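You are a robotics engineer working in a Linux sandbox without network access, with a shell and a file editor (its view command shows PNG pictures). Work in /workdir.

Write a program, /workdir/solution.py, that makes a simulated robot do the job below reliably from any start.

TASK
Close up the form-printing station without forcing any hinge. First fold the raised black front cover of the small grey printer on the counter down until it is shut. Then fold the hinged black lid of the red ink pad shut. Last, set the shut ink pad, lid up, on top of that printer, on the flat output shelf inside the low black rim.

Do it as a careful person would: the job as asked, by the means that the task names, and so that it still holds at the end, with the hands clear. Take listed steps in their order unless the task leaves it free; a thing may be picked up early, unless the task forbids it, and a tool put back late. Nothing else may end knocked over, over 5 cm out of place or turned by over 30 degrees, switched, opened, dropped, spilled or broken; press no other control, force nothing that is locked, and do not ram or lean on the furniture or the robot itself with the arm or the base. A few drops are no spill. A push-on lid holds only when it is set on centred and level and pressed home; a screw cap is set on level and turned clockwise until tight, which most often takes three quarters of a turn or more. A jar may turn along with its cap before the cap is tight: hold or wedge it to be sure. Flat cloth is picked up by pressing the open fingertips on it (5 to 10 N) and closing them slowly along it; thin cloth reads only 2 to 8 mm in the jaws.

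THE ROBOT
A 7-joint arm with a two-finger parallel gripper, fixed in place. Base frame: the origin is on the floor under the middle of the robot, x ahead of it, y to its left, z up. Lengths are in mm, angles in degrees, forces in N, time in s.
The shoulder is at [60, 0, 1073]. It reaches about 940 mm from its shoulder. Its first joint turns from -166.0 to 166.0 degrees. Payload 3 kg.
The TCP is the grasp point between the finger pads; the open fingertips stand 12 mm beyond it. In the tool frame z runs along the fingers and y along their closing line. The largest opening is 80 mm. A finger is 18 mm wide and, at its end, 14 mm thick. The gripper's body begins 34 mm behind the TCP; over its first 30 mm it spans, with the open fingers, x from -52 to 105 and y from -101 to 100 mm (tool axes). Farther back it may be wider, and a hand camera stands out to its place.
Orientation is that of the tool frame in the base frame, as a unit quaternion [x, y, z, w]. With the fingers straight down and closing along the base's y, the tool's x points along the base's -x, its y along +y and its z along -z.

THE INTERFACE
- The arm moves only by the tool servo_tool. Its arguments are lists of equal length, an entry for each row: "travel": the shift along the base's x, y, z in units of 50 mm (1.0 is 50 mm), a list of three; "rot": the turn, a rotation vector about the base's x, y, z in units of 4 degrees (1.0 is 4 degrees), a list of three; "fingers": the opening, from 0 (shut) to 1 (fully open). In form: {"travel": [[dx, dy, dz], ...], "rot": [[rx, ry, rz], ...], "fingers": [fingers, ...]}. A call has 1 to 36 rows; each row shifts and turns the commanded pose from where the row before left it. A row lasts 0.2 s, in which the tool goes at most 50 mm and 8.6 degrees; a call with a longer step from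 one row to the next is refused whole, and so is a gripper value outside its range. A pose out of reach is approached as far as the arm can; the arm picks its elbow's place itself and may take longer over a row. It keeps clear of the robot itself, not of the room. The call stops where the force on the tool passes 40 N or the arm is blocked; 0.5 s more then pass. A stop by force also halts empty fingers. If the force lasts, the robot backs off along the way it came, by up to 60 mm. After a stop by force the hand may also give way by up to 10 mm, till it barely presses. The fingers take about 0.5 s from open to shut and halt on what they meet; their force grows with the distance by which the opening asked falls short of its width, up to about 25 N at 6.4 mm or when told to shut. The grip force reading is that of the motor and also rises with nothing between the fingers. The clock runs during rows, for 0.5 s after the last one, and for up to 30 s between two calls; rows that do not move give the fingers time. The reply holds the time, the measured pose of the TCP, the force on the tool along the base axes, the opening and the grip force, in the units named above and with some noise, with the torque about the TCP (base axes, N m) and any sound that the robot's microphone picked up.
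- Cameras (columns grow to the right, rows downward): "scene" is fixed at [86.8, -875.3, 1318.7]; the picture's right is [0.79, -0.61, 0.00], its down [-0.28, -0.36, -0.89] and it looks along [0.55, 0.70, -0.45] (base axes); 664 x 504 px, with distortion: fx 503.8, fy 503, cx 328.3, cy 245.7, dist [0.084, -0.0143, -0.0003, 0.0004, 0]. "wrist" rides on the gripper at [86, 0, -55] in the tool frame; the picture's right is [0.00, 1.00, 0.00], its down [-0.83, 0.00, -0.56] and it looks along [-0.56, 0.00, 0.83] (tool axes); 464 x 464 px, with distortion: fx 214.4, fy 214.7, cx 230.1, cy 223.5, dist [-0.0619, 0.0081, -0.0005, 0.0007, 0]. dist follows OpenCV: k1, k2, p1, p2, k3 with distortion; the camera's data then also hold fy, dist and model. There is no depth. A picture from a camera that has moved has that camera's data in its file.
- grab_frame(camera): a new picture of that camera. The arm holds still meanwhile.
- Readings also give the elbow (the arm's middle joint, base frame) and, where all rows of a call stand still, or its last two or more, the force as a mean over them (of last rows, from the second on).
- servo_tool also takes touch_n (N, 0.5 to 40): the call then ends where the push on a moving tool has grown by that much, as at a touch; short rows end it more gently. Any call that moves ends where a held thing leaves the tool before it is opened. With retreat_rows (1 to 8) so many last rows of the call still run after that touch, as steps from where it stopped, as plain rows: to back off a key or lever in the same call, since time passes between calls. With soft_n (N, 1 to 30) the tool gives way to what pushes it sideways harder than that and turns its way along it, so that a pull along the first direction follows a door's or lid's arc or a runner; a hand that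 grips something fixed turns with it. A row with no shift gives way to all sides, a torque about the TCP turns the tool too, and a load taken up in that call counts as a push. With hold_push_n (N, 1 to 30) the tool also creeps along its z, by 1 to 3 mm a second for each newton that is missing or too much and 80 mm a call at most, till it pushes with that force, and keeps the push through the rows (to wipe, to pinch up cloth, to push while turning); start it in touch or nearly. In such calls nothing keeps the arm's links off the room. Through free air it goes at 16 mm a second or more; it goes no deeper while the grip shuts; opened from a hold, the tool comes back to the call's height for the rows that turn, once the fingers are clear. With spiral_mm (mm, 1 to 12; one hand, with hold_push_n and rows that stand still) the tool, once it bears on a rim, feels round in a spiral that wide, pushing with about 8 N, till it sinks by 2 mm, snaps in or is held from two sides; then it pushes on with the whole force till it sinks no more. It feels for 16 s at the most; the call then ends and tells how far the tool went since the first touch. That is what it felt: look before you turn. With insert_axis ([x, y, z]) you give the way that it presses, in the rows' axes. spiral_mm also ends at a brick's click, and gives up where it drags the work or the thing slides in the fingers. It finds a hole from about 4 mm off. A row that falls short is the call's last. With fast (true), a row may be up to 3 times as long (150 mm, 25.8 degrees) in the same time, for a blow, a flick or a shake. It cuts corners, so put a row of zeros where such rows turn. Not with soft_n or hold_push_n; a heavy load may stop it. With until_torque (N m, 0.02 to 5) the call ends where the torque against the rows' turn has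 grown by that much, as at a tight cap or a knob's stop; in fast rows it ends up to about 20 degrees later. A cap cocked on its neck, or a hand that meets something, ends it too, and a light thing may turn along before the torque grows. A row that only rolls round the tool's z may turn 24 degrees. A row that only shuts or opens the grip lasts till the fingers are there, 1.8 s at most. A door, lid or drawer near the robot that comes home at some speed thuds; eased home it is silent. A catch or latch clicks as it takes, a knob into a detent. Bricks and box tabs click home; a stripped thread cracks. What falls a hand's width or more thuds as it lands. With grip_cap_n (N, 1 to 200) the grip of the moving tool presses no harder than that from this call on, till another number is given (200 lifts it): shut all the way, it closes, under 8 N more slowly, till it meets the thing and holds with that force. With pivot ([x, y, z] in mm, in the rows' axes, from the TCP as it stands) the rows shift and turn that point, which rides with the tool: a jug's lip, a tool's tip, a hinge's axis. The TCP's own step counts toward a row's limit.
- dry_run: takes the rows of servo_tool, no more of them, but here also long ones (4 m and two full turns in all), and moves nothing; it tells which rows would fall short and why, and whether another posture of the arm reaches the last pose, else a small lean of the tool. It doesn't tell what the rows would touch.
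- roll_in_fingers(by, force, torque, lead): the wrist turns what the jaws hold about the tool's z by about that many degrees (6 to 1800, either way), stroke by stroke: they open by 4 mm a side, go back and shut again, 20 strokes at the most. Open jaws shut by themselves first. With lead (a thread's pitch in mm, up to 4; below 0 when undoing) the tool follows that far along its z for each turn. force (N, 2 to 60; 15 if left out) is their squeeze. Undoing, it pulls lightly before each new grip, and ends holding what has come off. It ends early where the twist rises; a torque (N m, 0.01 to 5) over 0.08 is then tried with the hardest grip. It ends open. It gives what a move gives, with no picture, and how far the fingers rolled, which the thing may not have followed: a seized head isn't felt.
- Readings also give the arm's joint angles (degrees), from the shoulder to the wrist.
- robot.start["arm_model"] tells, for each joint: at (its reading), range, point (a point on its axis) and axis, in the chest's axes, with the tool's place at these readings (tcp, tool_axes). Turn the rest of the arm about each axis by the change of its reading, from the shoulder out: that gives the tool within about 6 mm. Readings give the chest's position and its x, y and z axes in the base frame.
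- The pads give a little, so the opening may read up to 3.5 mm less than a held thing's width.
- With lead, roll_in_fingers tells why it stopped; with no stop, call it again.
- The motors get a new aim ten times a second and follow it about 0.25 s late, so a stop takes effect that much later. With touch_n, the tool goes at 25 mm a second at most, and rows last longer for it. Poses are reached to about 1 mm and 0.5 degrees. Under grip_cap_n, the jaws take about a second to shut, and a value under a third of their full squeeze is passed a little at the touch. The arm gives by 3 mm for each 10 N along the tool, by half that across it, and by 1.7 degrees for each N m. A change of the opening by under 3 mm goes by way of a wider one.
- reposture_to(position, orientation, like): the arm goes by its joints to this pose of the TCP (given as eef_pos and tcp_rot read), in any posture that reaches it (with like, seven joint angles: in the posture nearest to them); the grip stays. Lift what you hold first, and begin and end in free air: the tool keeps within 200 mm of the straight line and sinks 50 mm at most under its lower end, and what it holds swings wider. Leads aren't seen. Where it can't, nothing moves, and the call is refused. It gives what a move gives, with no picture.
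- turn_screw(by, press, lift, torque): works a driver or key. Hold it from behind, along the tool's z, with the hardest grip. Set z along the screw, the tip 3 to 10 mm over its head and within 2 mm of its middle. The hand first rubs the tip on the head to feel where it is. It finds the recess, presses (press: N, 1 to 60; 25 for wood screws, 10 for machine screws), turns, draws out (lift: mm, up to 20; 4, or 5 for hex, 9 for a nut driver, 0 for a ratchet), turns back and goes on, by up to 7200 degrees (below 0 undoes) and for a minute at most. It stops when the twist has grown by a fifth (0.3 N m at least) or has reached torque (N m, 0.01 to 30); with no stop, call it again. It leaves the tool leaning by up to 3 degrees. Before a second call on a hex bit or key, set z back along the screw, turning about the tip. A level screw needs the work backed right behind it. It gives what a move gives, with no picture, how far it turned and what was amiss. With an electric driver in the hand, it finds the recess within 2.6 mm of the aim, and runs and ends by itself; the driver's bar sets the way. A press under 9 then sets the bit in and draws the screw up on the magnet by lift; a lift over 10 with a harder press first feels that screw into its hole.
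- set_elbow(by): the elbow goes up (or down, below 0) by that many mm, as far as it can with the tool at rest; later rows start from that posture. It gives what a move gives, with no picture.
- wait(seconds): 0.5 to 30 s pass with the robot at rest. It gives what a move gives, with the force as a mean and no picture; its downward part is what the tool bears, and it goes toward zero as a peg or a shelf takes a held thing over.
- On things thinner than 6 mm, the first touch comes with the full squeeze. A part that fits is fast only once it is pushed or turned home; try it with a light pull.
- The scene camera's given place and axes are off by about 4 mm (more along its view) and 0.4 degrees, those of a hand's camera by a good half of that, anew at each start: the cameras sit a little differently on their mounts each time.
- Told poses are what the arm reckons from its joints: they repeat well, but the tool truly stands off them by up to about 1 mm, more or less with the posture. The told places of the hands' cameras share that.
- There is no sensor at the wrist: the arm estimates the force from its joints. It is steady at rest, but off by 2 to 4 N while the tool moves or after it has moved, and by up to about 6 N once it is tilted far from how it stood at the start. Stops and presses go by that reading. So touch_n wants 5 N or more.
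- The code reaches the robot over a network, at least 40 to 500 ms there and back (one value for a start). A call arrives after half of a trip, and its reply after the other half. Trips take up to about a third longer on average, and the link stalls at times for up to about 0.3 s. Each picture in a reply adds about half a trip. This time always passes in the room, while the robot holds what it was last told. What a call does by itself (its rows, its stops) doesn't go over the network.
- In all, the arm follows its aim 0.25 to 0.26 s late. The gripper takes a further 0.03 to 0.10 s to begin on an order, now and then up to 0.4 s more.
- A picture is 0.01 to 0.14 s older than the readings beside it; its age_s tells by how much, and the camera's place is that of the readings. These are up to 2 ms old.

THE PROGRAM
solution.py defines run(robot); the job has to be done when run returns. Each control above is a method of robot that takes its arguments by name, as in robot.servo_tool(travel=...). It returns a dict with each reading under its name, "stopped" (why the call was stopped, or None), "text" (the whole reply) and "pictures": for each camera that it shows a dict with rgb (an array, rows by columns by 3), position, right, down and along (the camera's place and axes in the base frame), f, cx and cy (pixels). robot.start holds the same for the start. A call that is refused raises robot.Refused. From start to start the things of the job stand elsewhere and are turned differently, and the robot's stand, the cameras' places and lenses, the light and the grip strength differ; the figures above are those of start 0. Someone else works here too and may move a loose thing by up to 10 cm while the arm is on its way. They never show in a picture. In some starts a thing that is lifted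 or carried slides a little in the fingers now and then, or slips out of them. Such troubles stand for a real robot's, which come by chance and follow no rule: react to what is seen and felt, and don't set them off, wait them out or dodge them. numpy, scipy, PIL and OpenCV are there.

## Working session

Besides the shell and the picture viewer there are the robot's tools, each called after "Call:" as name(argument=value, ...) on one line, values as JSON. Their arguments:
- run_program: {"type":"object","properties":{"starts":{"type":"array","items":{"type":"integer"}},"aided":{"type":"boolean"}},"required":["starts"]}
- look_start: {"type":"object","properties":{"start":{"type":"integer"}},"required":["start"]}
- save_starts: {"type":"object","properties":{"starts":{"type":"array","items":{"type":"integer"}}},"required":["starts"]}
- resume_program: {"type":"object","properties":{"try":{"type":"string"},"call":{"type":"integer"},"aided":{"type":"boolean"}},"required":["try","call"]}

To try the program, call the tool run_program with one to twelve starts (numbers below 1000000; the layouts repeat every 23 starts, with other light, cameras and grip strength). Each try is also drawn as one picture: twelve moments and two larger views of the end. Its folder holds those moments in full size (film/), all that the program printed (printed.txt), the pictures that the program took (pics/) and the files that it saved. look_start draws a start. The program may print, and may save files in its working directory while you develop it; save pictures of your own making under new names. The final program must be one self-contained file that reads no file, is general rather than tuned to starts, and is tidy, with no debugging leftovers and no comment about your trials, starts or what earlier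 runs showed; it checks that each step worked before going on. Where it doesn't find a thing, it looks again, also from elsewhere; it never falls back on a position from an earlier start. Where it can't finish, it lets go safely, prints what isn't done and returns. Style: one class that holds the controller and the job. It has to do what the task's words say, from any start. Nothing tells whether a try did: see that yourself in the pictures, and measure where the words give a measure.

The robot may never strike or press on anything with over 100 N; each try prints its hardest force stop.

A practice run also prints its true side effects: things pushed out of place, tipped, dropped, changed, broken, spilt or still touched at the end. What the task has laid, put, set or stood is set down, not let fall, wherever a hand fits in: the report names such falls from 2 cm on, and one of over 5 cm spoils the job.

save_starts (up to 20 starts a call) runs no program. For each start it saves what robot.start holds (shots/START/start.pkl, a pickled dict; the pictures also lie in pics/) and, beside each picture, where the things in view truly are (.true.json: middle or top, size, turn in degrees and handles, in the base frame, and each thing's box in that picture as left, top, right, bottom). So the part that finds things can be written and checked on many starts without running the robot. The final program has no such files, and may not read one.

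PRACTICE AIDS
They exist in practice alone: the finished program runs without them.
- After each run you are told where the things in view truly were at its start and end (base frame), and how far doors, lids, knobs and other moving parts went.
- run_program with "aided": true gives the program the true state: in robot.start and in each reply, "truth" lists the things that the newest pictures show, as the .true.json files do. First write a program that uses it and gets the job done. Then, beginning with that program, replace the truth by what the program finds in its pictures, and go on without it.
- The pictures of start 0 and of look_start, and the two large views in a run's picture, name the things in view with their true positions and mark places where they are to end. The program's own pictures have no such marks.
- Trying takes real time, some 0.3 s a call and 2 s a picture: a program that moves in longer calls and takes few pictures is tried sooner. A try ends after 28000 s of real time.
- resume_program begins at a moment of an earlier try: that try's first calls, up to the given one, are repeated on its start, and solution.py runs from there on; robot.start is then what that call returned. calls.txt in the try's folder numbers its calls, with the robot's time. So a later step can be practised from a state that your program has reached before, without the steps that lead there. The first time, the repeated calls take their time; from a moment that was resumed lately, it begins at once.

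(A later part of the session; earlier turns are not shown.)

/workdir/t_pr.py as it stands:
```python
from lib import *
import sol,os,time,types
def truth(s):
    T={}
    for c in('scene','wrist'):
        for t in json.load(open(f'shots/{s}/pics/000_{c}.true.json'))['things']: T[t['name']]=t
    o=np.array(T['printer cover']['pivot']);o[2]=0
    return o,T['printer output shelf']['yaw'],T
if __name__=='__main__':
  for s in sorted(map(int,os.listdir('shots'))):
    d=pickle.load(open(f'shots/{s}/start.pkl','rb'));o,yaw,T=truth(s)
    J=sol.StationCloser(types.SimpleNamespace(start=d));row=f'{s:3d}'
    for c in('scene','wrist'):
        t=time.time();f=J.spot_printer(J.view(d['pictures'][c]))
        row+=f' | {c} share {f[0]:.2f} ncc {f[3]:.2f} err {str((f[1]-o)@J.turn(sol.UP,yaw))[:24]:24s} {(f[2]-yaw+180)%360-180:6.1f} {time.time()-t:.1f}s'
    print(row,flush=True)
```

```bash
                    grips.append(dict(position=position, rotation=rotation, spot=spot, release=pose, dislike=dislike))
        return grips

    def grasps(self, grips, pad):
        """The grips as poses on this pad, with their room and worth, best first."""
        axes = self.turn(UP, pad["yaw"])
        poses = [(pad["foot"] + axes @ grip["position"], axes @ grip["rotation"]) for grip in grips]
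        cover = [self.flap_box(self.cover(), self.cover_angle)]
        rooms = self.clearance(poses, OPEN, cover, touching=True)
        return sorted((dict(grip, poses=[self.backed(pose, 45), pose], room=room, worth=min(room, 12) - grip["dislike"])
                       for grip, pose, room in zip(grips, poses, rooms)), key=lambda grasp: -grasp["worth"])

    def pad_in_hand(self, grip):
        return self.placed([(UP * PAD_HALF[2] - grip["position"], np.eye(3), PAD_HALF)], np.zeros(3), grip["rotation"].T)

    def plan_grasp(self, grips, pad):
        """The best grasp from which the arm can also carry the pad to the shelf."""
        for grasp in [grasp for grasp in self.grasps(grips, pad) if grasp["room"] > 5][:20]:
            hover, pose = grasp["poses"]
            way = self.route(self.joints(), self.pose(), hover, OPEN)
            lifted, above = ((p[0] + 40 * UP, p[1]) for p in (pose, grasp["release"]))
            joints = way and self.rehearse(way[1], self.chain([hover, pose, lifted], 25))
            carry = joints is not None and self.route(joints, lifted, above, OPEN, self.pad_in_hand(grasp))
            if carry and self.rehearse(carry[1], self.line(above, grasp["release"], 25)) is not None:
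                return dict(grasp, way=way[0])
        return None

    def slide_pad(self, grips, pad):
        """Press a fingertip on the shut pad and slide it to where the hand has room to grasp it."""
        def worth(foot):
            best = max(self.grasps(grips, dict(pad, foot=foot)), key=lambda grasp: min(grasp["room"], 16) - 0.3 * grasp["dislike"])
            return min(best["room"], 16) - 0.3 * best["dislike"] - 0.03 * np.linalg.norm(foot - pad["foot"])

        feet = [np.array([x, y, COUNTER_Z]) for x in range(202, 251, 6) for y in range(-128, -87, 8)]
        travel = max(feet, key=worth) - pad["foot"]
        top = dict(hinge=pad["foot"], axes=np.eye(3), panel=self.box((0, 0, 0), (1000, 0, 2 * PAD_HALF[2])))
        leans = [(0, 0), (0, -12), (0, -24)]
        poses = self.fingertip_on(top, 0, 0, 0, np.array([self.tool(spin, lean) for lean in leans for spin in range(0, 360, 15)]))
        options = []
        for pose in poses:
            stops = [(pose[0] + 25 * UP, pose[1]), pose, (pose[0] + travel, pose[1])]
            room = self.clearance(stops, 0, self.movables(), touching=True).min()
            if room > 5:
                options.append(dict(poses=stops, worth=min(room, 16) - 40 * (1 + pose[1][2, 2]) - self.roll_cost(pose[1])))
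        self.set_gap(0)
        plan = self.first_workable(sorted(options, key=lambda option: -option["worth"]), 0)
        if not plan:
            raise RuntimeError("there is no room to reach the ink pad")
        if self.follow(plan["way"], rest=2) or not self.pad_stayed(10):
            return
        position, rotation = plan["poses"][1]
        if not self.move((position + 4 * UP, rotation), 5, touch_n=8) and self.shift(-10 * UP, 0.8, rest=0, touch_n=5):
            self.shift(travel, 5, hold_push_n=7)
            self.pad = dict(pad, foot=pad["foot"] + travel)
        self.shift(35 * UP, 12)

    def holding(self):
        return abs(self.reading["finger_gap"] - 2 * PAD_HALF[1]) < 5

    def pick_up(self, grasp):
        self.set_gap(OPEN)
        if self.follow(grasp["way"], rest=2):
            return False
        pad = self.pad_stayed(8)
        if not pad:
            return False
        axes = self.turn(UP, pad["yaw"])
        pose = (pad["foot"] + axes @ grasp["position"], axes @ grasp["rotation"])
        self.move(self.backed(pose, 26), 10)
        self.move(pose, 3, touch_n=7)
        if self.pose()[0][2] - pose[0][2] < 3:
            self.set_gap(0)
            if self.holding():
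                self.held, self.pad = self.pad_in_hand(grasp), None
                self.shift(40 * UP, 10)
                return True
            self.set_gap(OPEN)
        self.move(self.backed(self.pose(), 45), 12)
        return False

    def carry(self, goal):
        for _ in range(3):
            way = self.holding() and self.route(self.joints(), self.pose(), goal, OPEN, self.held)
            if way and not self.follow(way[0], rest=2):
                break
        return self.holding() and np.linalg.norm(self.pose()[0] - goal[0]) < 8

    def set_down(self, pose):
        """Lower the pad until the surface bears it, let go and back off."""
        if not self.move((pose[0] + 8 * UP, pose[1]), 5, touch_n=7):
            self.shift(-16 * UP, 1, rest=0, touch_n=5)
        self.set_gap(OPEN)
        self.held = None
        self.shift(20 * UP, 7)
        self.move(self.backed(self.pose(), 35), 15)

    def on_shelf(self, pad):
        corners = self.skin(self.pad_boxes(pad), 200)[:, :2]
        return pad["angle"] == 0 and (corners > SHELF_LOW).all() and (corners < SHELF_HIGH).all()

    def shelve_pad(self):
        grips = self.grips()
        for _ in range(7):
            pad = self.find_pad()
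            if not pad:
                raise RuntimeError("the ink pad wasn't found")
            if pad["angle"] > 0:
                self.shut_lid()
                continue
            grasp = self.plan_grasp(grips, pad)
            if not grasp:
                self.slide_pad(grips, pad)
            elif self.pick_up(grasp):
                release = grasp["release"]
                if self.carry((release[0] + 40 * UP, release[1])):
                    self.snap()
                    self.set_down(release)
                    pad = self.find_pad(np.array([-129, -60, SHELF_Z]))
                    if pad and self.on_shelf(pad):
                        return
                    raise RuntimeError("the ink pad isn't seen inside the rim")
                raise RuntimeError("the ink pad was lost")
        raise RuntimeError("the ink pad couldn't be picked up")

    # ------------------------------------------------------------------ the job

    def work(self):
        steps = [("find the printer", self.find_station), ("shut the printer's cover", self.shut_cover),
                 ("shut the ink pad", self.shut_lid), ("set the ink pad on the shelf", self.shelve_pad)]
        for index, (_, step) in enumerate(steps):
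            try:
                step()
            except (RuntimeError, self.robot.Refused) as trouble:
                print(f"Stopped: {trouble}. Not done: {'; '.join(name for name, _ in steps[index:])}.")
                return
        print("Done: the cover and the ink pad are shut, and the pad lies on the output shelf.")


def run(robot):
    StationCloser(robot).work()
E
cat > dbg.py <<'E'


# ---- development wrapper
import pickle as _pk, time as _tm
np.set_printoptions(precision=1, suppress=True, linewidth=220)
class Dbg(StationCloser):
    def __init__(s, robot):
        super().__init__(robot); s.T = {}; s.views = []; s.upd(robot.start); s.lastpad=None
    def upd(s, r):
        for t in r.get('truth') or []: s.T[t['name']] = t
    def tp(s):
        p = s.T.get('ink pad')
        if not p: return ''
        yaw = np.degrees(np.arctan2(s.axes[1, 0], s.axes[0, 0]))
        return f"TRUE pad {s.axes.T@(np.array(p['centre'])-s.origin)} yaw {(p['yaw']-yaw+180)%360-180:.0f} tilt {p['tilt']} lid {s.T.get('ink pad lid',{}).get('now')} cov {s.T.get('printer cover',{}).get('now')}"
    def follow(s, path, rest=1, **k):
        r = super().follow(path, rest, **k); s.upd(s.reading); d = s.reading
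        print(f"  t{d['time']} n{len(path)} {k or ''} at {s.pose()[0]} err {s.pose()[0]-path[-1][0]} F {s.axes.T@d['contact_force']} gap {d['finger_gap']} q {np.round(d['joint angles']).astype(int)} {s.tp()} {'HEARD '+str(d['heard']) if d.get('heard') else ''} {'STOP '+r[:90] if r else ''}")
        return r
    def snap(s):
        g = s.robot.grab_frame(camera='wrist'); s.upd(g); p = g['pictures']['wrist']
        s.views.append(dict(picture=p, reading={k: v for k, v in s.reading.items() if k not in ('pictures', 'truth')}, origin=s.origin, axes=s.axes, shift=s.camera_shift, truth=dict(s.T), pad=s.pad, held=s.held, tag=s.tag))
        return s.view(p)
    tag=''
    def set_frame(s, origin, yaw):
        super().set_frame(origin, yaw)
        c = s.T.get('printer cover'); sh = s.T.get('printer output shelf')
        print('frame', s.origin, round(np.degrees(np.arctan2(s.axes[1, 0], s.axes[0, 0])),2), 'shift', round(s.camera_shift,2), ('TRUE pivot', s.axes.T@(np.array(c['pivot'])-s.origin), sh and sh['yaw']) if c else '')
    def spot_printer(s,*a):
        r=super().spot_printer(*a);print('spot_printer',r);return r
    def spot_pad(s, *a):
        r = super().spot_pad(*a); print('spot_pad', r, s.tp()); s.views[-1]['tag']='spot'; s.views[-1]['fit']=r; s.views[-1]['around']=a[1]; return r
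    def pad_stayed(s, tol):
        s.keep=None
        r = super().pad_stayed(tol); print('stayed', bool(r), s.keep, s.tp()); s.views[-1]['tag']='stay'; s.views[-1]['fit']=s.keep; return r
    def fit_pad(s,*a):
        s.keep=super().fit_pad(*a);return s.keep
    def first_workable(s, o, gap):
        t=_tm.process_time(); r = super().first_workable(o, gap)
        if not r or 'how' in r or 'worth' in r: print('plan', r and {k: v for k, v in r.items() if k not in ('poses', 'way')}, round(_tm.process_time()-t,1),'s')
        return r
    def plan_grasp(s, g, p):
        t=_tm.process_time(); r = super().plan_grasp(g, p)
        print('grasp', r and (r['position'], r['rotation'][:,2], r['rotation'][:,0], r['spot'][0], round(float(r['room']),1)), 'best room', round(float(max(x['room'] for x in s.grasps(g,p))),1), round(_tm.process_time()-t,1),'s'); return r
    def fold(s, flap, plan, slack):
        r = super().fold(flap, plan, slack); print('fold', r, 'shut pose', plan['poses'][-1][0]); return r
def run(robot):
    j = Dbg(robot)
    try: j.work()
    finally: _pk.dump(j.views, open('views.pkl', 'wb'))
E
cat sol.py dbg.py > solution.py
cat > t_plan.py <<'E'
from lib import *
import sol,types,time,sys
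from t_pr import truth
from sol import UP,Y
from scipy.spatial.transform import Rotation as Ro
class Fake:
    Refused=KeyError
    def __init__(s,d):s.start=d
def teleport(J,path):
    q=J.rehearse(J.joints(),path,False);assert q is not None
    p,R=path[-1];J.reading=dict(J.reading,eef_pos=J.origin+J.axes@p,tcp_rot=Ro.from_matrix(J.axes@R).as_quat());J.reading['joint angles']=q
def job(s):
    d=pickle.load(open(f'shots/{s}/start.pkl','rb'));o,yaw,T=truth(s)
    J=sol.StationCloser(Fake(d));J.set_frame(o,yaw);J.gap=0
    def follow(path,rest=1,**k):teleport(J,path)
    J.follow=follow;J.snap=lambda:True
    p=T['ink pad'];f=J.axes.T@(np.array(p['centre'])-o);f[2]=760
    return J,dict(foot=f,yaw=p['yaw']-yaw,angle=105)
if __name__=='__main__':
  for s in map(int,sys.argv[1:]):
    J,pad=job(s);t=time.time()
    print(s,pad['foot'],(pad['yaw']+180)%360-180,'survey',J.look(np.array([-20,-70,931]),np.array([-20,-200,1180.]),[-90]))
    J.cover_angle=100;a=np.linspace(115,0,13);P=J.first_workable(J.fold_options(J.cover(),a,[75]*13,[(-110,0)],[]),0)
    print('   cover',P['room'],P['how'],len(P['way']),round(time.time()-t,1));teleport(J,P['way']+J.chain(P['poses']+[J.backed(P['poses'][-1],45)],20));J.cover_angle=0
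    J.look(sol.FREE_COUNTER,sol.FREE_COUNTER+[0,-65,240]);J.pad=pad;t=time.time()
    a=np.linspace(114,0,13);P=J.first_workable(J.fold_options(J.lid(pad),a,np.interp(a,[0,45,105],[54,52,63]),[(0,0),(-25,5),(25,5)],[J.flap_box(J.cover(),0)]),0)
    print('   lid',P and (P['room'],P['how'],len(P['way'])),round(time.time()-t,1))
    if P:teleport(J,P['way']+J.chain(P['poses']+[J.backed(P['poses'][-1],45)],20))
    pad['angle']=0;J.look(sol.FREE_COUNTER,sol.FREE_COUNTER+[0,-65,240]);t=time.time();G=J.grips();g=J.plan_grasp(G,pad)
    sh=lambda g:g and (round(g['room'],1),g['position'],g['rotation'][:,2].round(2).tolist(),g['spot'][0],len(g['way']))
    print('   grasp',len(G),sh(g),round(time.time()-t,1))
    if not g:
        J.pad_stayed=lambda t:True;mv=J.shift;J.shift=lambda o,st,**k:(mv(o,st),k.get('touch_n'))[1]
        J.slide_pad(G,pad);print('   slid',J.pad['foot'],round(time.time()-t,1));J.look(sol.FREE_COUNTER,sol.FREE_COUNTER+[0,-65,240]);print('   grasp',sh(J.plan_grasp(G,J.pad)),max(x['room'] for x in J.grasps(G,J.pad)))
E
export OMP_NUM_THREADS=1 OPENBLAS_NUM_THREADS=1; python3 t_plan.py 0 1 2 3 4 5 6 7 8 9 10 11 > a.txt 2>&1 & python3 t_plan.py 12 13 14 15 16 17 18 19 20 21 22 > b.txt 2>&1; wait; cat a.txt b.txt | sed 's/np.float32//g;s/np.int64//g;s/array//g' | cut -c1-150
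```

```text
0 [216.4 -79.2 760. ] -46.0 survey True
   cover 16.600569 (-110, (270), ([0., 0.]), ([36.,  0.])) 8 0.4
   lid None 2.6
Traceback (most recent call last):
  File "/workdir/t_plan.py", line 29, in <module>
    pad['angle']=0;J.look(sol.FREE_COUNTER,sol.FREE_COUNTER+[0,-65,240]);t=time.time();G=J.grips();g=J.plan_grasp(G,pad)
                                                                                                     ~~~~~~~~~~~~^^^^^^^
  File "/workdir/sol.py", line 653, in plan_grasp
    for grasp in [grasp for grasp in self.grasps(grips, pad) if grasp["room"] > 5][:20]:
                                     ~~~~~~~~~~~^^^^^^^^^^^^
  File "/workdir/sol.py", line 644, in grasps
    rooms = self.clearance(poses, OPEN, cover, touching=True)
  File "/workdir/sol.py", line 136, in clearance
    fingers = positions + self.skin([*self.finger_boxes(gap), *held], 24) @ rotations
                          ~~~~~~~~~~~~~~~~~~~~~~~~~~~~~~~~~~~~~~~~~~~~~~~~^~~~~~~~~~~
ValueError: matmul: Input operand 1 has a mismatch in its core dimension 0, with gufunc signature (n?,k),(k,m?)->(n?,m?) (size 0 is different from 3)
12 [221. -94. 760.] 1.0 survey True
   cover 16.600569 (-110, (270), ([0., 0.]), ([36.,  0.])) 8 0.4
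   lid None 2.6
Traceback (most recent call last):
  File "/workdir/t_plan.py", line 29, in <module>
    pad['angle']=0;J.look(sol.FREE_COUNTER,sol.FREE_COUNTER+[0,-65,240]);t=time.time();G=J.grips();g=J.plan_grasp(G,pad)
                                                                                                     ~~~~~~~~~~~~^^^^^^^
  File "/workdir/sol.py", line 653, in plan_grasp
    for grasp in [grasp for grasp in self.grasps(grips, pad) if grasp["room"] > 5][:20]:
                                     ~~~~~~~~~~~^^^^^^^^^^^^
  File "/workdir/sol.py", line 644, in grasps
    rooms = self.clearance(poses, OPEN, cover, touching=True)
  File "/workdir/sol.py", line 136, in clearance
    fingers = positions + self.skin([*self.finger_boxes(gap), *held], 24) @ rotations
                          ~~~~~~~~~~~~~~~~~~~~~~~~~~~~~~~~~~~~~~~~~~~~~~~~^~~~~~~~~~~
ValueError: matmul: Input operand 1 has a mismatch in its core dimension 0, with gufunc signature (n?,k),(k,m?)->(n?,m?) (size 0 is different from 3)
```

```bash
cd /workdir && ls -la && wc -l sol.py dbg.py t_plan.py && cat sol.py | head -420
```

```text
total 156
drwxr-xr-x  7 agent agent  4096 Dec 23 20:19 .
drwxr-xr-x 22 root  root   4096 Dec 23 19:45 ..
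-rw-r--r--  1 agent agent  1145 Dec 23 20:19 a.txt
-rw-r--r--  1 agent agent  1141 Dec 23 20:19 b.txt
-rw-r--r--  1 agent agent  2507 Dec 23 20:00 base_exp.py
-rw-r--r--  1 agent agent  3246 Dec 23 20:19 dbg.py
-rw-r--r--  1 agent agent  1910 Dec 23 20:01 kin.py
-rw-r--r--  1 agent agent  2315 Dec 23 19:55 lib.py
drwxr-xr-x  2 agent agent  4096 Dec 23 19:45 pics
drwxr-xr-x  6 agent agent  4096 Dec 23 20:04 runs
drwxr-xr-x 30 agent agent  4096 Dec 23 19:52 shots
-rw-r--r--  1 agent agent 42676 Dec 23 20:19 sol.py
-rw-r--r--  1 agent agent 45922 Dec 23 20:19 solution.py
drwxr-xr-x  3 agent agent  4096 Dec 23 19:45 start0
-rw-r--r--  1 agent agent  2323 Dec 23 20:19 t_plan.py
-rw-r--r--  1 agent agent   782 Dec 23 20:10 t_pr.py
-rw-r--r--  1 agent agent  1072 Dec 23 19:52 tab.py
drwxr-xr-x  2 agent agent  4096 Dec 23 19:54 v
  775 sol.py
   50 dbg.py
   34 t_plan.py
  859 total
"""Close up the form-printing station: shut the printer's cover, shut the ink pad, shelve the pad.

Lengths are in mm and angles in degrees. Once the printer has been found, all geometry is in the
station frame: its origin is on the floor under the middle of the cover's hinge, x points out of
the printer's front, y away from the counter's edge and z up. A pose is (position, rotation matrix),
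a box is (middle, rotation matrix, half sizes) and a path is a list of poses, one for each row.
"""
import itertools

import cv2
import numpy as np
from scipy.ndimage import map_coordinates
from scipy.spatial.transform import Rotation

X, Y, UP = np.eye(3)
COUNTER_Z, SHELF_Z = 760.0, 931.0
SHELF_LOW, SHELF_HIGH = np.array([-190, -118]), np.array([-82, 118])
FREE_COUNTER = np.array([222.0, -85.0, COUNTER_Z])
PAD_HALF = np.array([55.0, 36.0, 8.3])
FELT_HALF = np.array([51.0, 32.0, 0.2])
OPEN = 80.0

# Boxes are listed by two opposite corners.
# Dark marks on the printer's top: the paper slot and the rim's faces that look toward the robot.
MARKS = [((-77.5, -155, 930.8), (-72.5, 155, 931)), ((-191, -125, 931), (-115, -124.8, 942)),
         ((-191, 121, 931), (-115, 121.2, 942)), ((-189.7, -121, 931), (-189.5, 121, 953))]
# What the fingertips may work on: the counter and the printer's body.
SURFACES = [((-260, -168, 700), (1500, 260, 760)), ((-196, -178, 760), (-8, 200, 931))]
# What nothing may touch: the printer's tray, cheek and rim, the paper stack and its top sheets,
# the dishes with their food, the copier and the wall.
OBSTACLES = [((0, -150, 783), (121, 175, 820)), ((0, -179, 760), (84, -151, 832)),
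             ((-195, -125, 931), (-190, 125, 954)), ((-195, -125, 931), (-115, -121, 943)),
             ((133, 3, 760), (416, 240, 1055)), ((120, -26, 980), (280, 240, 1030)),
             ((311, -115, 760), (440, 10, 788)), ((322, -150, 760), (440, 10, 792)),
             ((340, -220, 760), (440, 10, 800)), ((331, -115, 760), (440, 10, 813)),
             ((346, -185, 760), (1500, 260, 815)), ((-950, -480, 0), (-295, 260, 1035)),
             ((-1000, 245, 0), (1500, 300, 2000))]
# The hand in the tool frame: body, upper body, connectors, side box, camera stalk and camera.
HAND = [((-23, -101, -62), (23, 101, -34)), ((-31, -102, -108), (31, 102, -62)),
        ((-36, -95, -150), (36, 95, -108)), ((-52, -21, -90), (-25, 21, -45)),
        ((31, -5, -97), (78, 5, -68)), ((76, -14, -81), (108, 14, -47))]
CAMERA = np.array([86.0, 0.0, -54.0])
# One finger in the tool frame, with y counted outward from its pad: tip, middle and root.
FINGER = [((-8.5, 0, -10), (8.5, 13.5, 12)), ((-9.5, 2, -22), (9.5, 21, -10)),
          ((-11, 8, -34), (11, 27, -22))]
WRIST_BACK, WRIST_ASIDE, WRIST_REACH = 207.0, 88.0, 700.0


class StationCloser:
    def __init__(self, robot):
        self.robot = robot
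        self.reading = robot.start
        self.origin, self.axes = np.zeros(3), np.eye(3)
        self.camera_shift = 0.0
        self.gap = OPEN
        self.surfaces, self.obstacles = [], []
        self.cover_angle = None
        self.pad = None
        self.held = None
        self.hand_points = self.skin([self.box(*corners) for corners in HAND], 15)

    # ------------------------------------------------------------------ geometry

    @staticmethod
    def turn(axis, angle):
        return Rotation.from_rotvec(np.multiply.outer(angle, axis), degrees=True).as_matrix()

    @staticmethod
    def box(low, high):
        low, high = np.array(low, float), np.array(high, float)
        return (low + high) / 2, np.eye(3), (high - low) / 2

    @staticmethod
    def placed(boxes, position, rotation):
        return [(position + rotation @ middle, rotation @ axes, half) for middle, axes, half in boxes]

    @staticmethod
    def skin(boxes, spacing):
        """Points spread over the boxes' faces."""
        points = []
        for middle, axes, half in boxes:
            grid = np.array(list(itertools.product(*[np.linspace(-1, 1, int(2 * h / spacing) + 2) for h in half])))
            points.append(middle + (grid[(abs(grid) == 1).any(1)] * half) @ axes.T)
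        return np.concatenate(points)

    @staticmethod
    def distance(points, boxes):
        """Signed distance from each point to the nearest box."""
        nearest = np.full(points.shape[:-1], 1000, np.float32)
        flat = points.reshape(-1, 3).T.astype(np.float32)
        for middle, axes, half in boxes:
            beyond = abs(np.float32(axes.T) @ flat - np.float32(middle @ axes)[:, None]) - np.float32(half)[:, None]
            signed = np.sqrt((np.maximum(beyond, 0) ** 2).sum(0)) + np.minimum(beyond.max(0), 0)
            nearest = np.minimum(nearest, signed.reshape(nearest.shape))
        return nearest

    def tool(self, spin, lean=(0, 0)):
        """Fingers down with the camera toward `spin`; the wrist leans by `lean` toward x and y."""
        return self.turn([-lean[1], lean[0], 0], 1) @ self.turn(UP, spin) @ np.diag([1.0, -1.0, -1.0])

    def finger_boxes(self, gap):
        boxes = [self.box(*corners) for corners in FINGER]
        return [((middle + Y * gap / 2) * [1, side, 1], axes, half)
                for middle, axes, half in boxes for side in (-1, 1)]

    def cover(self):
        """A flap: its hinge, its axes when shut (outward, along the hinge, off its face) and its panel."""
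        return dict(hinge=921 * UP, axes=self.turn(Y, 62.4), panel=self.box((3, -149, -1), (104, 149, 3)))

    def lid(self, pad):
        axes = self.turn(UP, pad["yaw"])
        return dict(hinge=pad["foot"] + axes @ [0, 37, 8], axes=axes @ self.turn(UP, -90),
                    panel=self.box((1, -55, 3), (73, 55, 8.6)))

    def flap_box(self, flap, angle):
        return self.placed([flap["panel"]], flap["hinge"], flap["axes"] @ self.turn(-Y, angle))[0]

    def pad_boxes(self, pad):
        axes = self.turn(UP, pad["yaw"])
        if pad["angle"] == 0:
            return [(pad["foot"] + UP * PAD_HALF[2], axes, PAD_HALF)]
        return [(pad["foot"] + UP * 5.5, axes, np.array([*PAD_HALF[:2], 5.5])),
                self.flap_box(self.lid(pad), pad["angle"])]

    def movables(self):
        """The cover and the ink pad, as they were last known to stand."""
        boxes = [] if self.cover_angle is None else [self.flap_box(self.cover(), self.cover_angle)]
        return boxes + (self.pad_boxes(self.pad) if self.pad else [])

    # ------------------------------------------------------------------ planning

    def clearance(self, poses, gap, movables, touching=False, held=()):
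        """Room around the hand at each pose; `touching` lets the fingers meet what they work on."""
        positions = np.array([pose[0] for pose in poses])[:, None]
        rotations = np.array([pose[1].T for pose in poses])
        fingers = positions + self.skin([*self.finger_boxes(gap), *held], 24) @ rotations
        wrist = positions + np.outer([-150, -200, -245], UP) @ rotations
        everything = self.obstacles + self.surfaces + movables
        return np.min([self.distance(positions + self.hand_points @ rotations, everything).min(1),
                       self.distance(wrist, everything).min(1) - 46,
                       self.distance(fingers, self.obstacles if touching else everything).min(1)], 0)

    def arm(self, joints):
        """The tool's pose, and each joint's point and axis, at these joint angles."""
        model = self.robot.start["arm_model"]
        rotation = self.axes.T @ np.transpose(self.robot.start["chest axes"])
        shift = self.axes.T @ (np.array(self.robot.start["chest position"]) - self.origin)
        turns = Rotation.from_rotvec(np.array(model["axis"]) * (joints - model["at"])[:, None], degrees=True)
        points, axes = [], []
        for point, axis, turn in zip(model["point"], model["axis"], turns.as_matrix()):
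            points.append(shift + rotation @ point)
            axes.append(rotation @ axis)
            rotation = rotation @ turn
            shift = points[-1] - rotation @ point
        return shift + rotation @ model["tcp"], rotation @ np.transpose(model["tool_axes"]), np.array(points), np.array(axes)

    def rehearse(self, joints, path, check_room=True):
        """The joint angles after following a path, or None where the arm can't or would brush something."""
        low, high = np.transpose(self.robot.start["arm_model"]["range"])
        links = []
        for position, rotation in path:
            for _ in range(2):
                tcp, frame, points, axes = self.arm(joints)
                jacobian = np.vstack([np.cross(axes, tcp - points).T / 300, axes.T])
                error = np.r_[(position - tcp) / 300, Rotation.from_matrix(rotation @ frame.T).as_rotvec()]
                step = jacobian.T @ np.linalg.solve(jacobian @ jacobian.T + 1e-4 * np.eye(6), error)
                joints = joints + np.degrees(step)
            stretched = np.linalg.norm(points[4] - points[0]) > WRIST_REACH + 10
            if stretched or abs(error).max() > 0.03 or (joints < low + 5).any() or (joints > high - 5).any():
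                return None
            links.append([*np.linspace(points[4], points[3], 5), points[4] + 25 * axes[5], points[4] - 25 * axes[5]])
        if check_room and self.distance(np.array(links), self.obstacles + self.surfaces).min() < 68:
            return None
        return joints

    def stretch(self, pose):
        """About how far the wrist must be from the shoulder to hold this pose."""
        shoulder = self.arm(self.joints())[2][0]
        span = pose[1].T @ (pose[0] - WRIST_BACK * pose[1][:, 2] - shoulder)
        return np.hypot(np.hypot(*span[:2]) - WRIST_ASIDE, span[2])

    def line(self, start, goal, step, long_way=False):
        """Rows of at most `step` from one pose to another; the tool may roll the long way round."""
        change = start[1].T @ goal[1]
        swing = np.cross(UP, change[:, 2])
        swing *= np.degrees(np.arccos(np.clip(change[2, 2], -1, 1))) / max(np.linalg.norm(swing), 1e-9)
        rest = self.turn(swing, -1) @ change
        roll = np.degrees(np.arctan2(rest[1, 0], rest[0, 0]))
        roll -= np.copysign(360, roll) * long_way
        rows = max(np.linalg.norm(goal[0] - start[0]) / step, np.linalg.norm([*swing, roll]) / min(7, step / 2))
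        shares = np.linspace(0, 1, int(rows) + 2)[1:]
        return list(zip(start[0] + np.outer(shares, goal[0] - start[0]),
                        start[1] @ self.turn(swing, shares) @ self.turn(UP, roll * shares)))

    def chain(self, poses, step):
        return [pose for start, goal in zip(poses, poses[1:]) for pose in self.line(start, goal, step)]

    def route(self, joints, start, goal, gap, held=()):
        """The shortest clear way between two poses: (path, joint angles at its end), or None."""
        step = 20 if held else 30
        for long_way in (False, True):
            if self.rehearse(joints, self.line(start, goal, step, long_way), False) is not None:
                break
        else:
            return None
        detours = [(np.inf, 0), *itertools.product((-70, -100, -130, -170, -220), (0, 900, 950, 1000, 1050, 1110))]
        ways = {tuple((p[0], min(p[1], edge), max(p[2], height)) for p in (start[0], goal[0])) for edge, height in detours}
        movables = [] if held else self.movables()
        if held:
            movables = [self.flap_box(self.cover(), self.cover_angle)]
        for way in sorted(ways, key=lambda way: np.linalg.norm(np.diff([start[0], *way, goal[0]], axis=0), axis=1).sum()):
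            out, over = (np.array(way[0]), start[1]), (np.array(way[1]), goal[1])
            path = [*self.line(start, out, step), out, *self.line(out, over, step, long_way), over,
                    *self.line(over, goal, 0.7 * step)]
            room = self.clearance([start, *path], gap, movables, held=held)
            near = [room[end] + 0.15 * np.linalg.norm([pose[0] - tip[0] for pose in path], axis=1)
                    for end, tip in ((0, start), (-1, goal))]
            if (room[1:] >= np.minimum(np.minimum(*near), 20) - 1.5).all():
                after = self.rehearse(joints, path)
                if after is not None:
                    return path, after
        return None

    def first_workable(self, options, gap):
        """The first option whose poses the arm can get to and go through, with the way there."""
        for option in itertools.islice(options, 40):
            poses = option["poses"]
            way = self.route(self.joints(), self.pose(), poses[0], gap)
            if way and self.rehearse(way[1], self.chain([poses[0], *poses], 25)) is not None:
                return dict(option, way=way[0])
        return None

    @staticmethod
    def backed(pose, length):
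        return pose[0] - length * pose[1][:, 2], pose[1]

    def roll_cost(self, rotation):
        return 0.5 * (1 - rotation[:, 0] @ self.pose()[1][:, 0])

    # ------------------------------------------------------------------ moving

    def pose(self):
        return (self.axes.T @ (np.array(self.reading["eef_pos"]) - self.origin),
                self.axes.T @ Rotation.from_quat(self.reading["tcp_rot"]).as_matrix())

    def joints(self):
        return np.array(self.reading["joint angles"])

    def follow(self, path, rest=1, **options):
        """Move along a path and settle; tells why the robot stopped early, if it did."""
        poses = [self.pose(), *path, *path[-1:] * rest]
        travel = np.diff([pose[0] for pose in poses], axis=0) @ self.axes.T / 50
        turns = Rotation.from_matrix([b[1] @ a[1].T for a, b in zip(poses, poses[1:])])
        rot = turns.as_rotvec(degrees=True) @ self.axes.T / 4
        for rows in np.array_split(np.arange(len(travel)), -(-len(travel) // 36)):
            self.reading = self.robot.servo_tool(travel=travel[rows].tolist(), rot=rot[rows].tolist(),
                                                 fingers=[self.gap / OPEN] * len(rows), **options)
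            if self.reading["stopped"]:
                return self.reading["stopped"]
        return None

    def move(self, goal, step, **options):
        return self.follow(self.line(self.pose(), goal, step), **options)

    def shift(self, offset, step, **options):
        position, rotation = self.pose()
        return self.move((position + offset, rotation), step, **options)

    def set_gap(self, gap):
        if gap != self.gap:
            self.gap = gap
            self.follow([self.pose()], rest=3)

    # ------------------------------------------------------------------ pictures

    def view(self, picture):
        """A picture with its camera's place, the hand in front of it, and its light and red channels."""
        rgb = cv2.GaussianBlur(picture["rgb"].astype(np.float32), (0, 0), 0.6)
        position, rotation = self.pose()
        hand = [*self.finger_boxes(self.reading["finger_gap"]), self.box(*HAND[0])]
        hand = [(middle, axes, half + 2) for middle, axes, half in hand]
        return dict(picture, hand=self.placed(hand, position, rotation),
                    place=self.axes.T @ (picture["position"] - self.origin) + rotation[:, 1] * self.camera_shift,
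                    axes=np.array([picture["right"], picture["down"], picture["along"]]) @ self.axes,
                    light=np.log(rgb[..., 1] + 40),
                    red=2 * np.clip(rgb[..., 0] - 1.4 * rgb[..., 1:].max(-1), 0, None) / (rgb[..., 0] + 30))

    def snap(self):
        return self.view(self.robot.grab_frame(camera="wrist")["pictures"]["wrist"])

    def look(self, target, eye, spins=range(0, 360, 30)):
        """Bring the wrist camera to `eye` and take a picture of `target`; None if it can't get there."""
        ray = (target - eye) / np.linalg.norm(target - eye)
        lean = -ray[:2] / max(np.hypot(*ray[:2]), 1e-9) * np.degrees(np.arccos(-ray[2]))
        rotations = sorted((self.tool(spin, lean) @ self.turn(Y, 18) for spin in spins), key=self.roll_cost)
        poses = [(eye - rotation @ CAMERA, rotation) for rotation in rotations]
        room = self.clearance(poses, self.gap, self.movables())
        plan = self.first_workable((dict(poses=[pose]) for pose, free in zip(poses, room) if free > 18), self.gap)
        if not plan or self.follow(plan["way"], rest=2):
            return None
        return self.snap()

    @staticmethod
    def project(view, points):
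        seen = (points - view["place"]) @ view["axes"].T
        x, y = np.moveaxis(seen[..., :2] / np.maximum(seen[..., 2:], 1e-3), -1, 0).clip(-2, 2)
        k1, k2, p1, p2, k3 = view["dist"]
        r = x * x + y * y
        scale = 1 + r * (k1 + r * (k2 + r * k3))
        return np.stack([view["cx"] + view["f"] * (x * scale + 2 * p1 * x * y + p2 * (r + 2 * x * x)),
                         view["cy"] + view["fy"] * (y * scale + 2 * p2 * x * y + p1 * (r + 2 * y * y))], -1)

    @staticmethod
    def sample(image, pixels):
        return map_coordinates(image, [pixels[..., 1], pixels[..., 0]], order=1, mode="nearest")

    def visible(self, view, points, screens=()):
        """Which points are in the picture and hidden neither by the hand nor by the given boxes."""
        pixels = self.project(view, points)
        seen = ((pixels > 2) & (pixels < np.array(view["light"].shape[::-1]) - 3)).all(-1)
        for middle, axes, half in [*view["hand"], *screens]:
            eye, ray = (view["place"] - middle) @ axes, (points - view["place"]) @ axes + 1e-9
            ends = np.stack([(-half - eye) / ray, (half - eye) / ray])
            enters, leaves = ends.min(0).max(-1), ends.max(0).min(-1)
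            seen &= (enters > leaves) | (leaves < 0) | (enters > 1)
        return seen

    def scan(self, view, channel, centre, radius, step, yaws, rate):
        """Rate every place and heading on a level plane, seen from above: (score, place, yaw), best first."""
        steps = np.arange(-(radius // step), radius // step + 1) * step
        grid = centre + np.stack([*np.meshgrid(steps, steps), np.zeros((len(steps),) * 2)], -1)
        seen = self.visible(view, grid)
        if not seen.any():
            return []
        plane = self.sample(view[channel], self.project(view, grid))
        plane[~seen] = np.median(plane[seen])
        middle = (len(steps) - 1) / 2
        found = []
        for yaw in yaws:
            warp = cv2.getRotationMatrix2D((middle, middle), float(yaw), 1)
            turned = cv2.warpAffine(plane, warp, plane.shape, borderMode=cv2.BORDER_REPLICATE)
            _, score, _, (column, row) = cv2.minMaxLoc(rate(turned))
            found.append((score, centre + self.turn(UP, yaw) @ [column - middle, row - middle, 0] * step, float(yaw)))
        return sorted(found, key=lambda entry: -entry[0])

    def outline(self, view, boxes, screens=()):
        """Visible points on the boxes' joint silhouette, and the outward direction of each in the picture."""
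        points, normals = [np.zeros((0, 3))], [np.zeros((0, 2))]
        for index, (middle, axes, half) in enumerate(boxes):
            eye = (view["place"] - middle) @ axes
            others = [*boxes[:index], *boxes[index + 1:], *screens]
            for k, a, b in itertools.product(range(3), (-1, 1), (-1, 1)):
                i, j = (k + 1) % 3, (k + 2) % 3
                if (a * eye[i] > half[i]) == (b * eye[j] > half[j]) or half[k] < 2:
                    continue
                count = int(np.clip(half[k] / 3, 2, 18))
                along = ((np.arange(count) + 0.5) * 2 / count - 1) * half[k]
                edge = middle + a * half[i] * axes[:, i] + b * half[j] * axes[:, j] + np.outer(along, axes[:, k])
                out = np.cross(axes[:, k], edge[0] - view["place"])
                out *= np.sign(out @ (edge[0] - middle)) / np.linalg.norm(out)
                edge = edge[self.visible(view, view["place"] + 1.2 * (edge + 2.5 * out - view["place"]), others)]
                pixels = self.project(view, edge)
                normal = (self.project(view, edge + axes[:, k]) - pixels)[:, ::-1] * [1, -1]
                normal *= np.sign((normal * (self.project(view, edge + out) - pixels)).sum(-1))[:, None]
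                points.append(edge)
                normals.append(normal / (np.linalg.norm(normal, axis=1, keepdims=True) + 1e-9))
        return np.concatenate(points), np.concatenate(normals)

    def contrast(self, view, channel, points, normals, reach):
        """How much darker, or redder, the picture is just inside an outline than just outside it."""
        pixels = self.project(view, points)
        outside, inside = (self.sample(view[channel], pixels + side * reach * normals) for side in (1, -1))
        return outside - inside if channel == "light" else inside - outside

    def align(self, view, outlines, pivot, span, turn_span, plane=np.eye(3)):
        """Shift and turn outlines in a plane onto the picture's edges: (shift, turn, share that fits)."""
        if sum(len(points) for _, points, _ in outlines) < 12:
            return np.zeros(3), 0.0, 0.0
        moves = np.array(list(itertools.product(np.linspace(-1, 1, 7), repeat=3))) * [span, span, turn_span]
        pixel = np.linalg.norm(pivot - view["place"]) / view["f"]
        best = np.zeros(3)
        for scale in (1, 0.5, 0.25, 0.1, 0.04):
            trials = best + moves * scale
            turns = self.turn(-plane[:, 2], trials[:, 2])
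            pivots = pivot + (trials[:, :2] @ plane[:, :2].T)[:, None]
            reach = max(1.3, 0.3 * span * scale / pixel)
            steps = np.hstack([self.contrast(view, channel, (points - pivot) @ turns + pivots, normals, reach)
                               for channel, points, normals in outlines])
            index = np.tanh(steps / 0.5).sum(1).argmax()
            best = trials[index]
        return plane[:, :2] @ best[:2], best[2], float((steps[index] > 0.1).mean())

    # ------------------------------------------------------------------ finding things

    def calibrate_camera(self, view):
        """The shut fingers' dark pads mark the hand's middle: correct the camera's place sideways by them."""
        position, rotation = self.pose()
        across = np.arange(-18, 18.01, 0.1)
        points = np.stack(np.broadcast_arrays(9, across, np.arange(-4, 7)[:, None]), -1)
        slope = np.gradient(self.sample(view["light"], self.project(view, position + points @ rotation.T)).mean(0))
        rising, falling = slope.clip(0), (-slope).clip(0)
        middles = np.arange(120, len(across) - 120)
        likeness = [rising[i + 30:i + 110] @ falling[i - 30:i - 110:-1] for i in middles]
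        self.camera_shift -= across[middles[np.argmax(likeness)]]

    def fit_printer(self, view, origin, yaw, span):
        """Refine a guess at the station frame: (share of the marks that fits, origin, yaw)."""
        middle = np.array([-100, 0, SHELF_Z])
        for span in (span, 5):
            marks = self.placed([self.box(*corners) for corners in MARKS], origin, self.turn(UP, yaw))
            pivot = origin + self.turn(UP, yaw) @ middle
            shift, turn, share = self.align(view, [("light", *self.outline(view, marks))], pivot, span, span / 4)
            yaw += turn
            origin = pivot + shift - self.turn(UP, yaw) @ middle
        return share, origin, yaw

    def spot_printer(self, view, centre, radius):
        """Search for the long dark slot in a plain light top, with the dark front beside it."""
        def rate(plane):
            groove = np.minimum(np.roll(plane, 2, 1), np.roll(plane, -2, 1)) - plane
```

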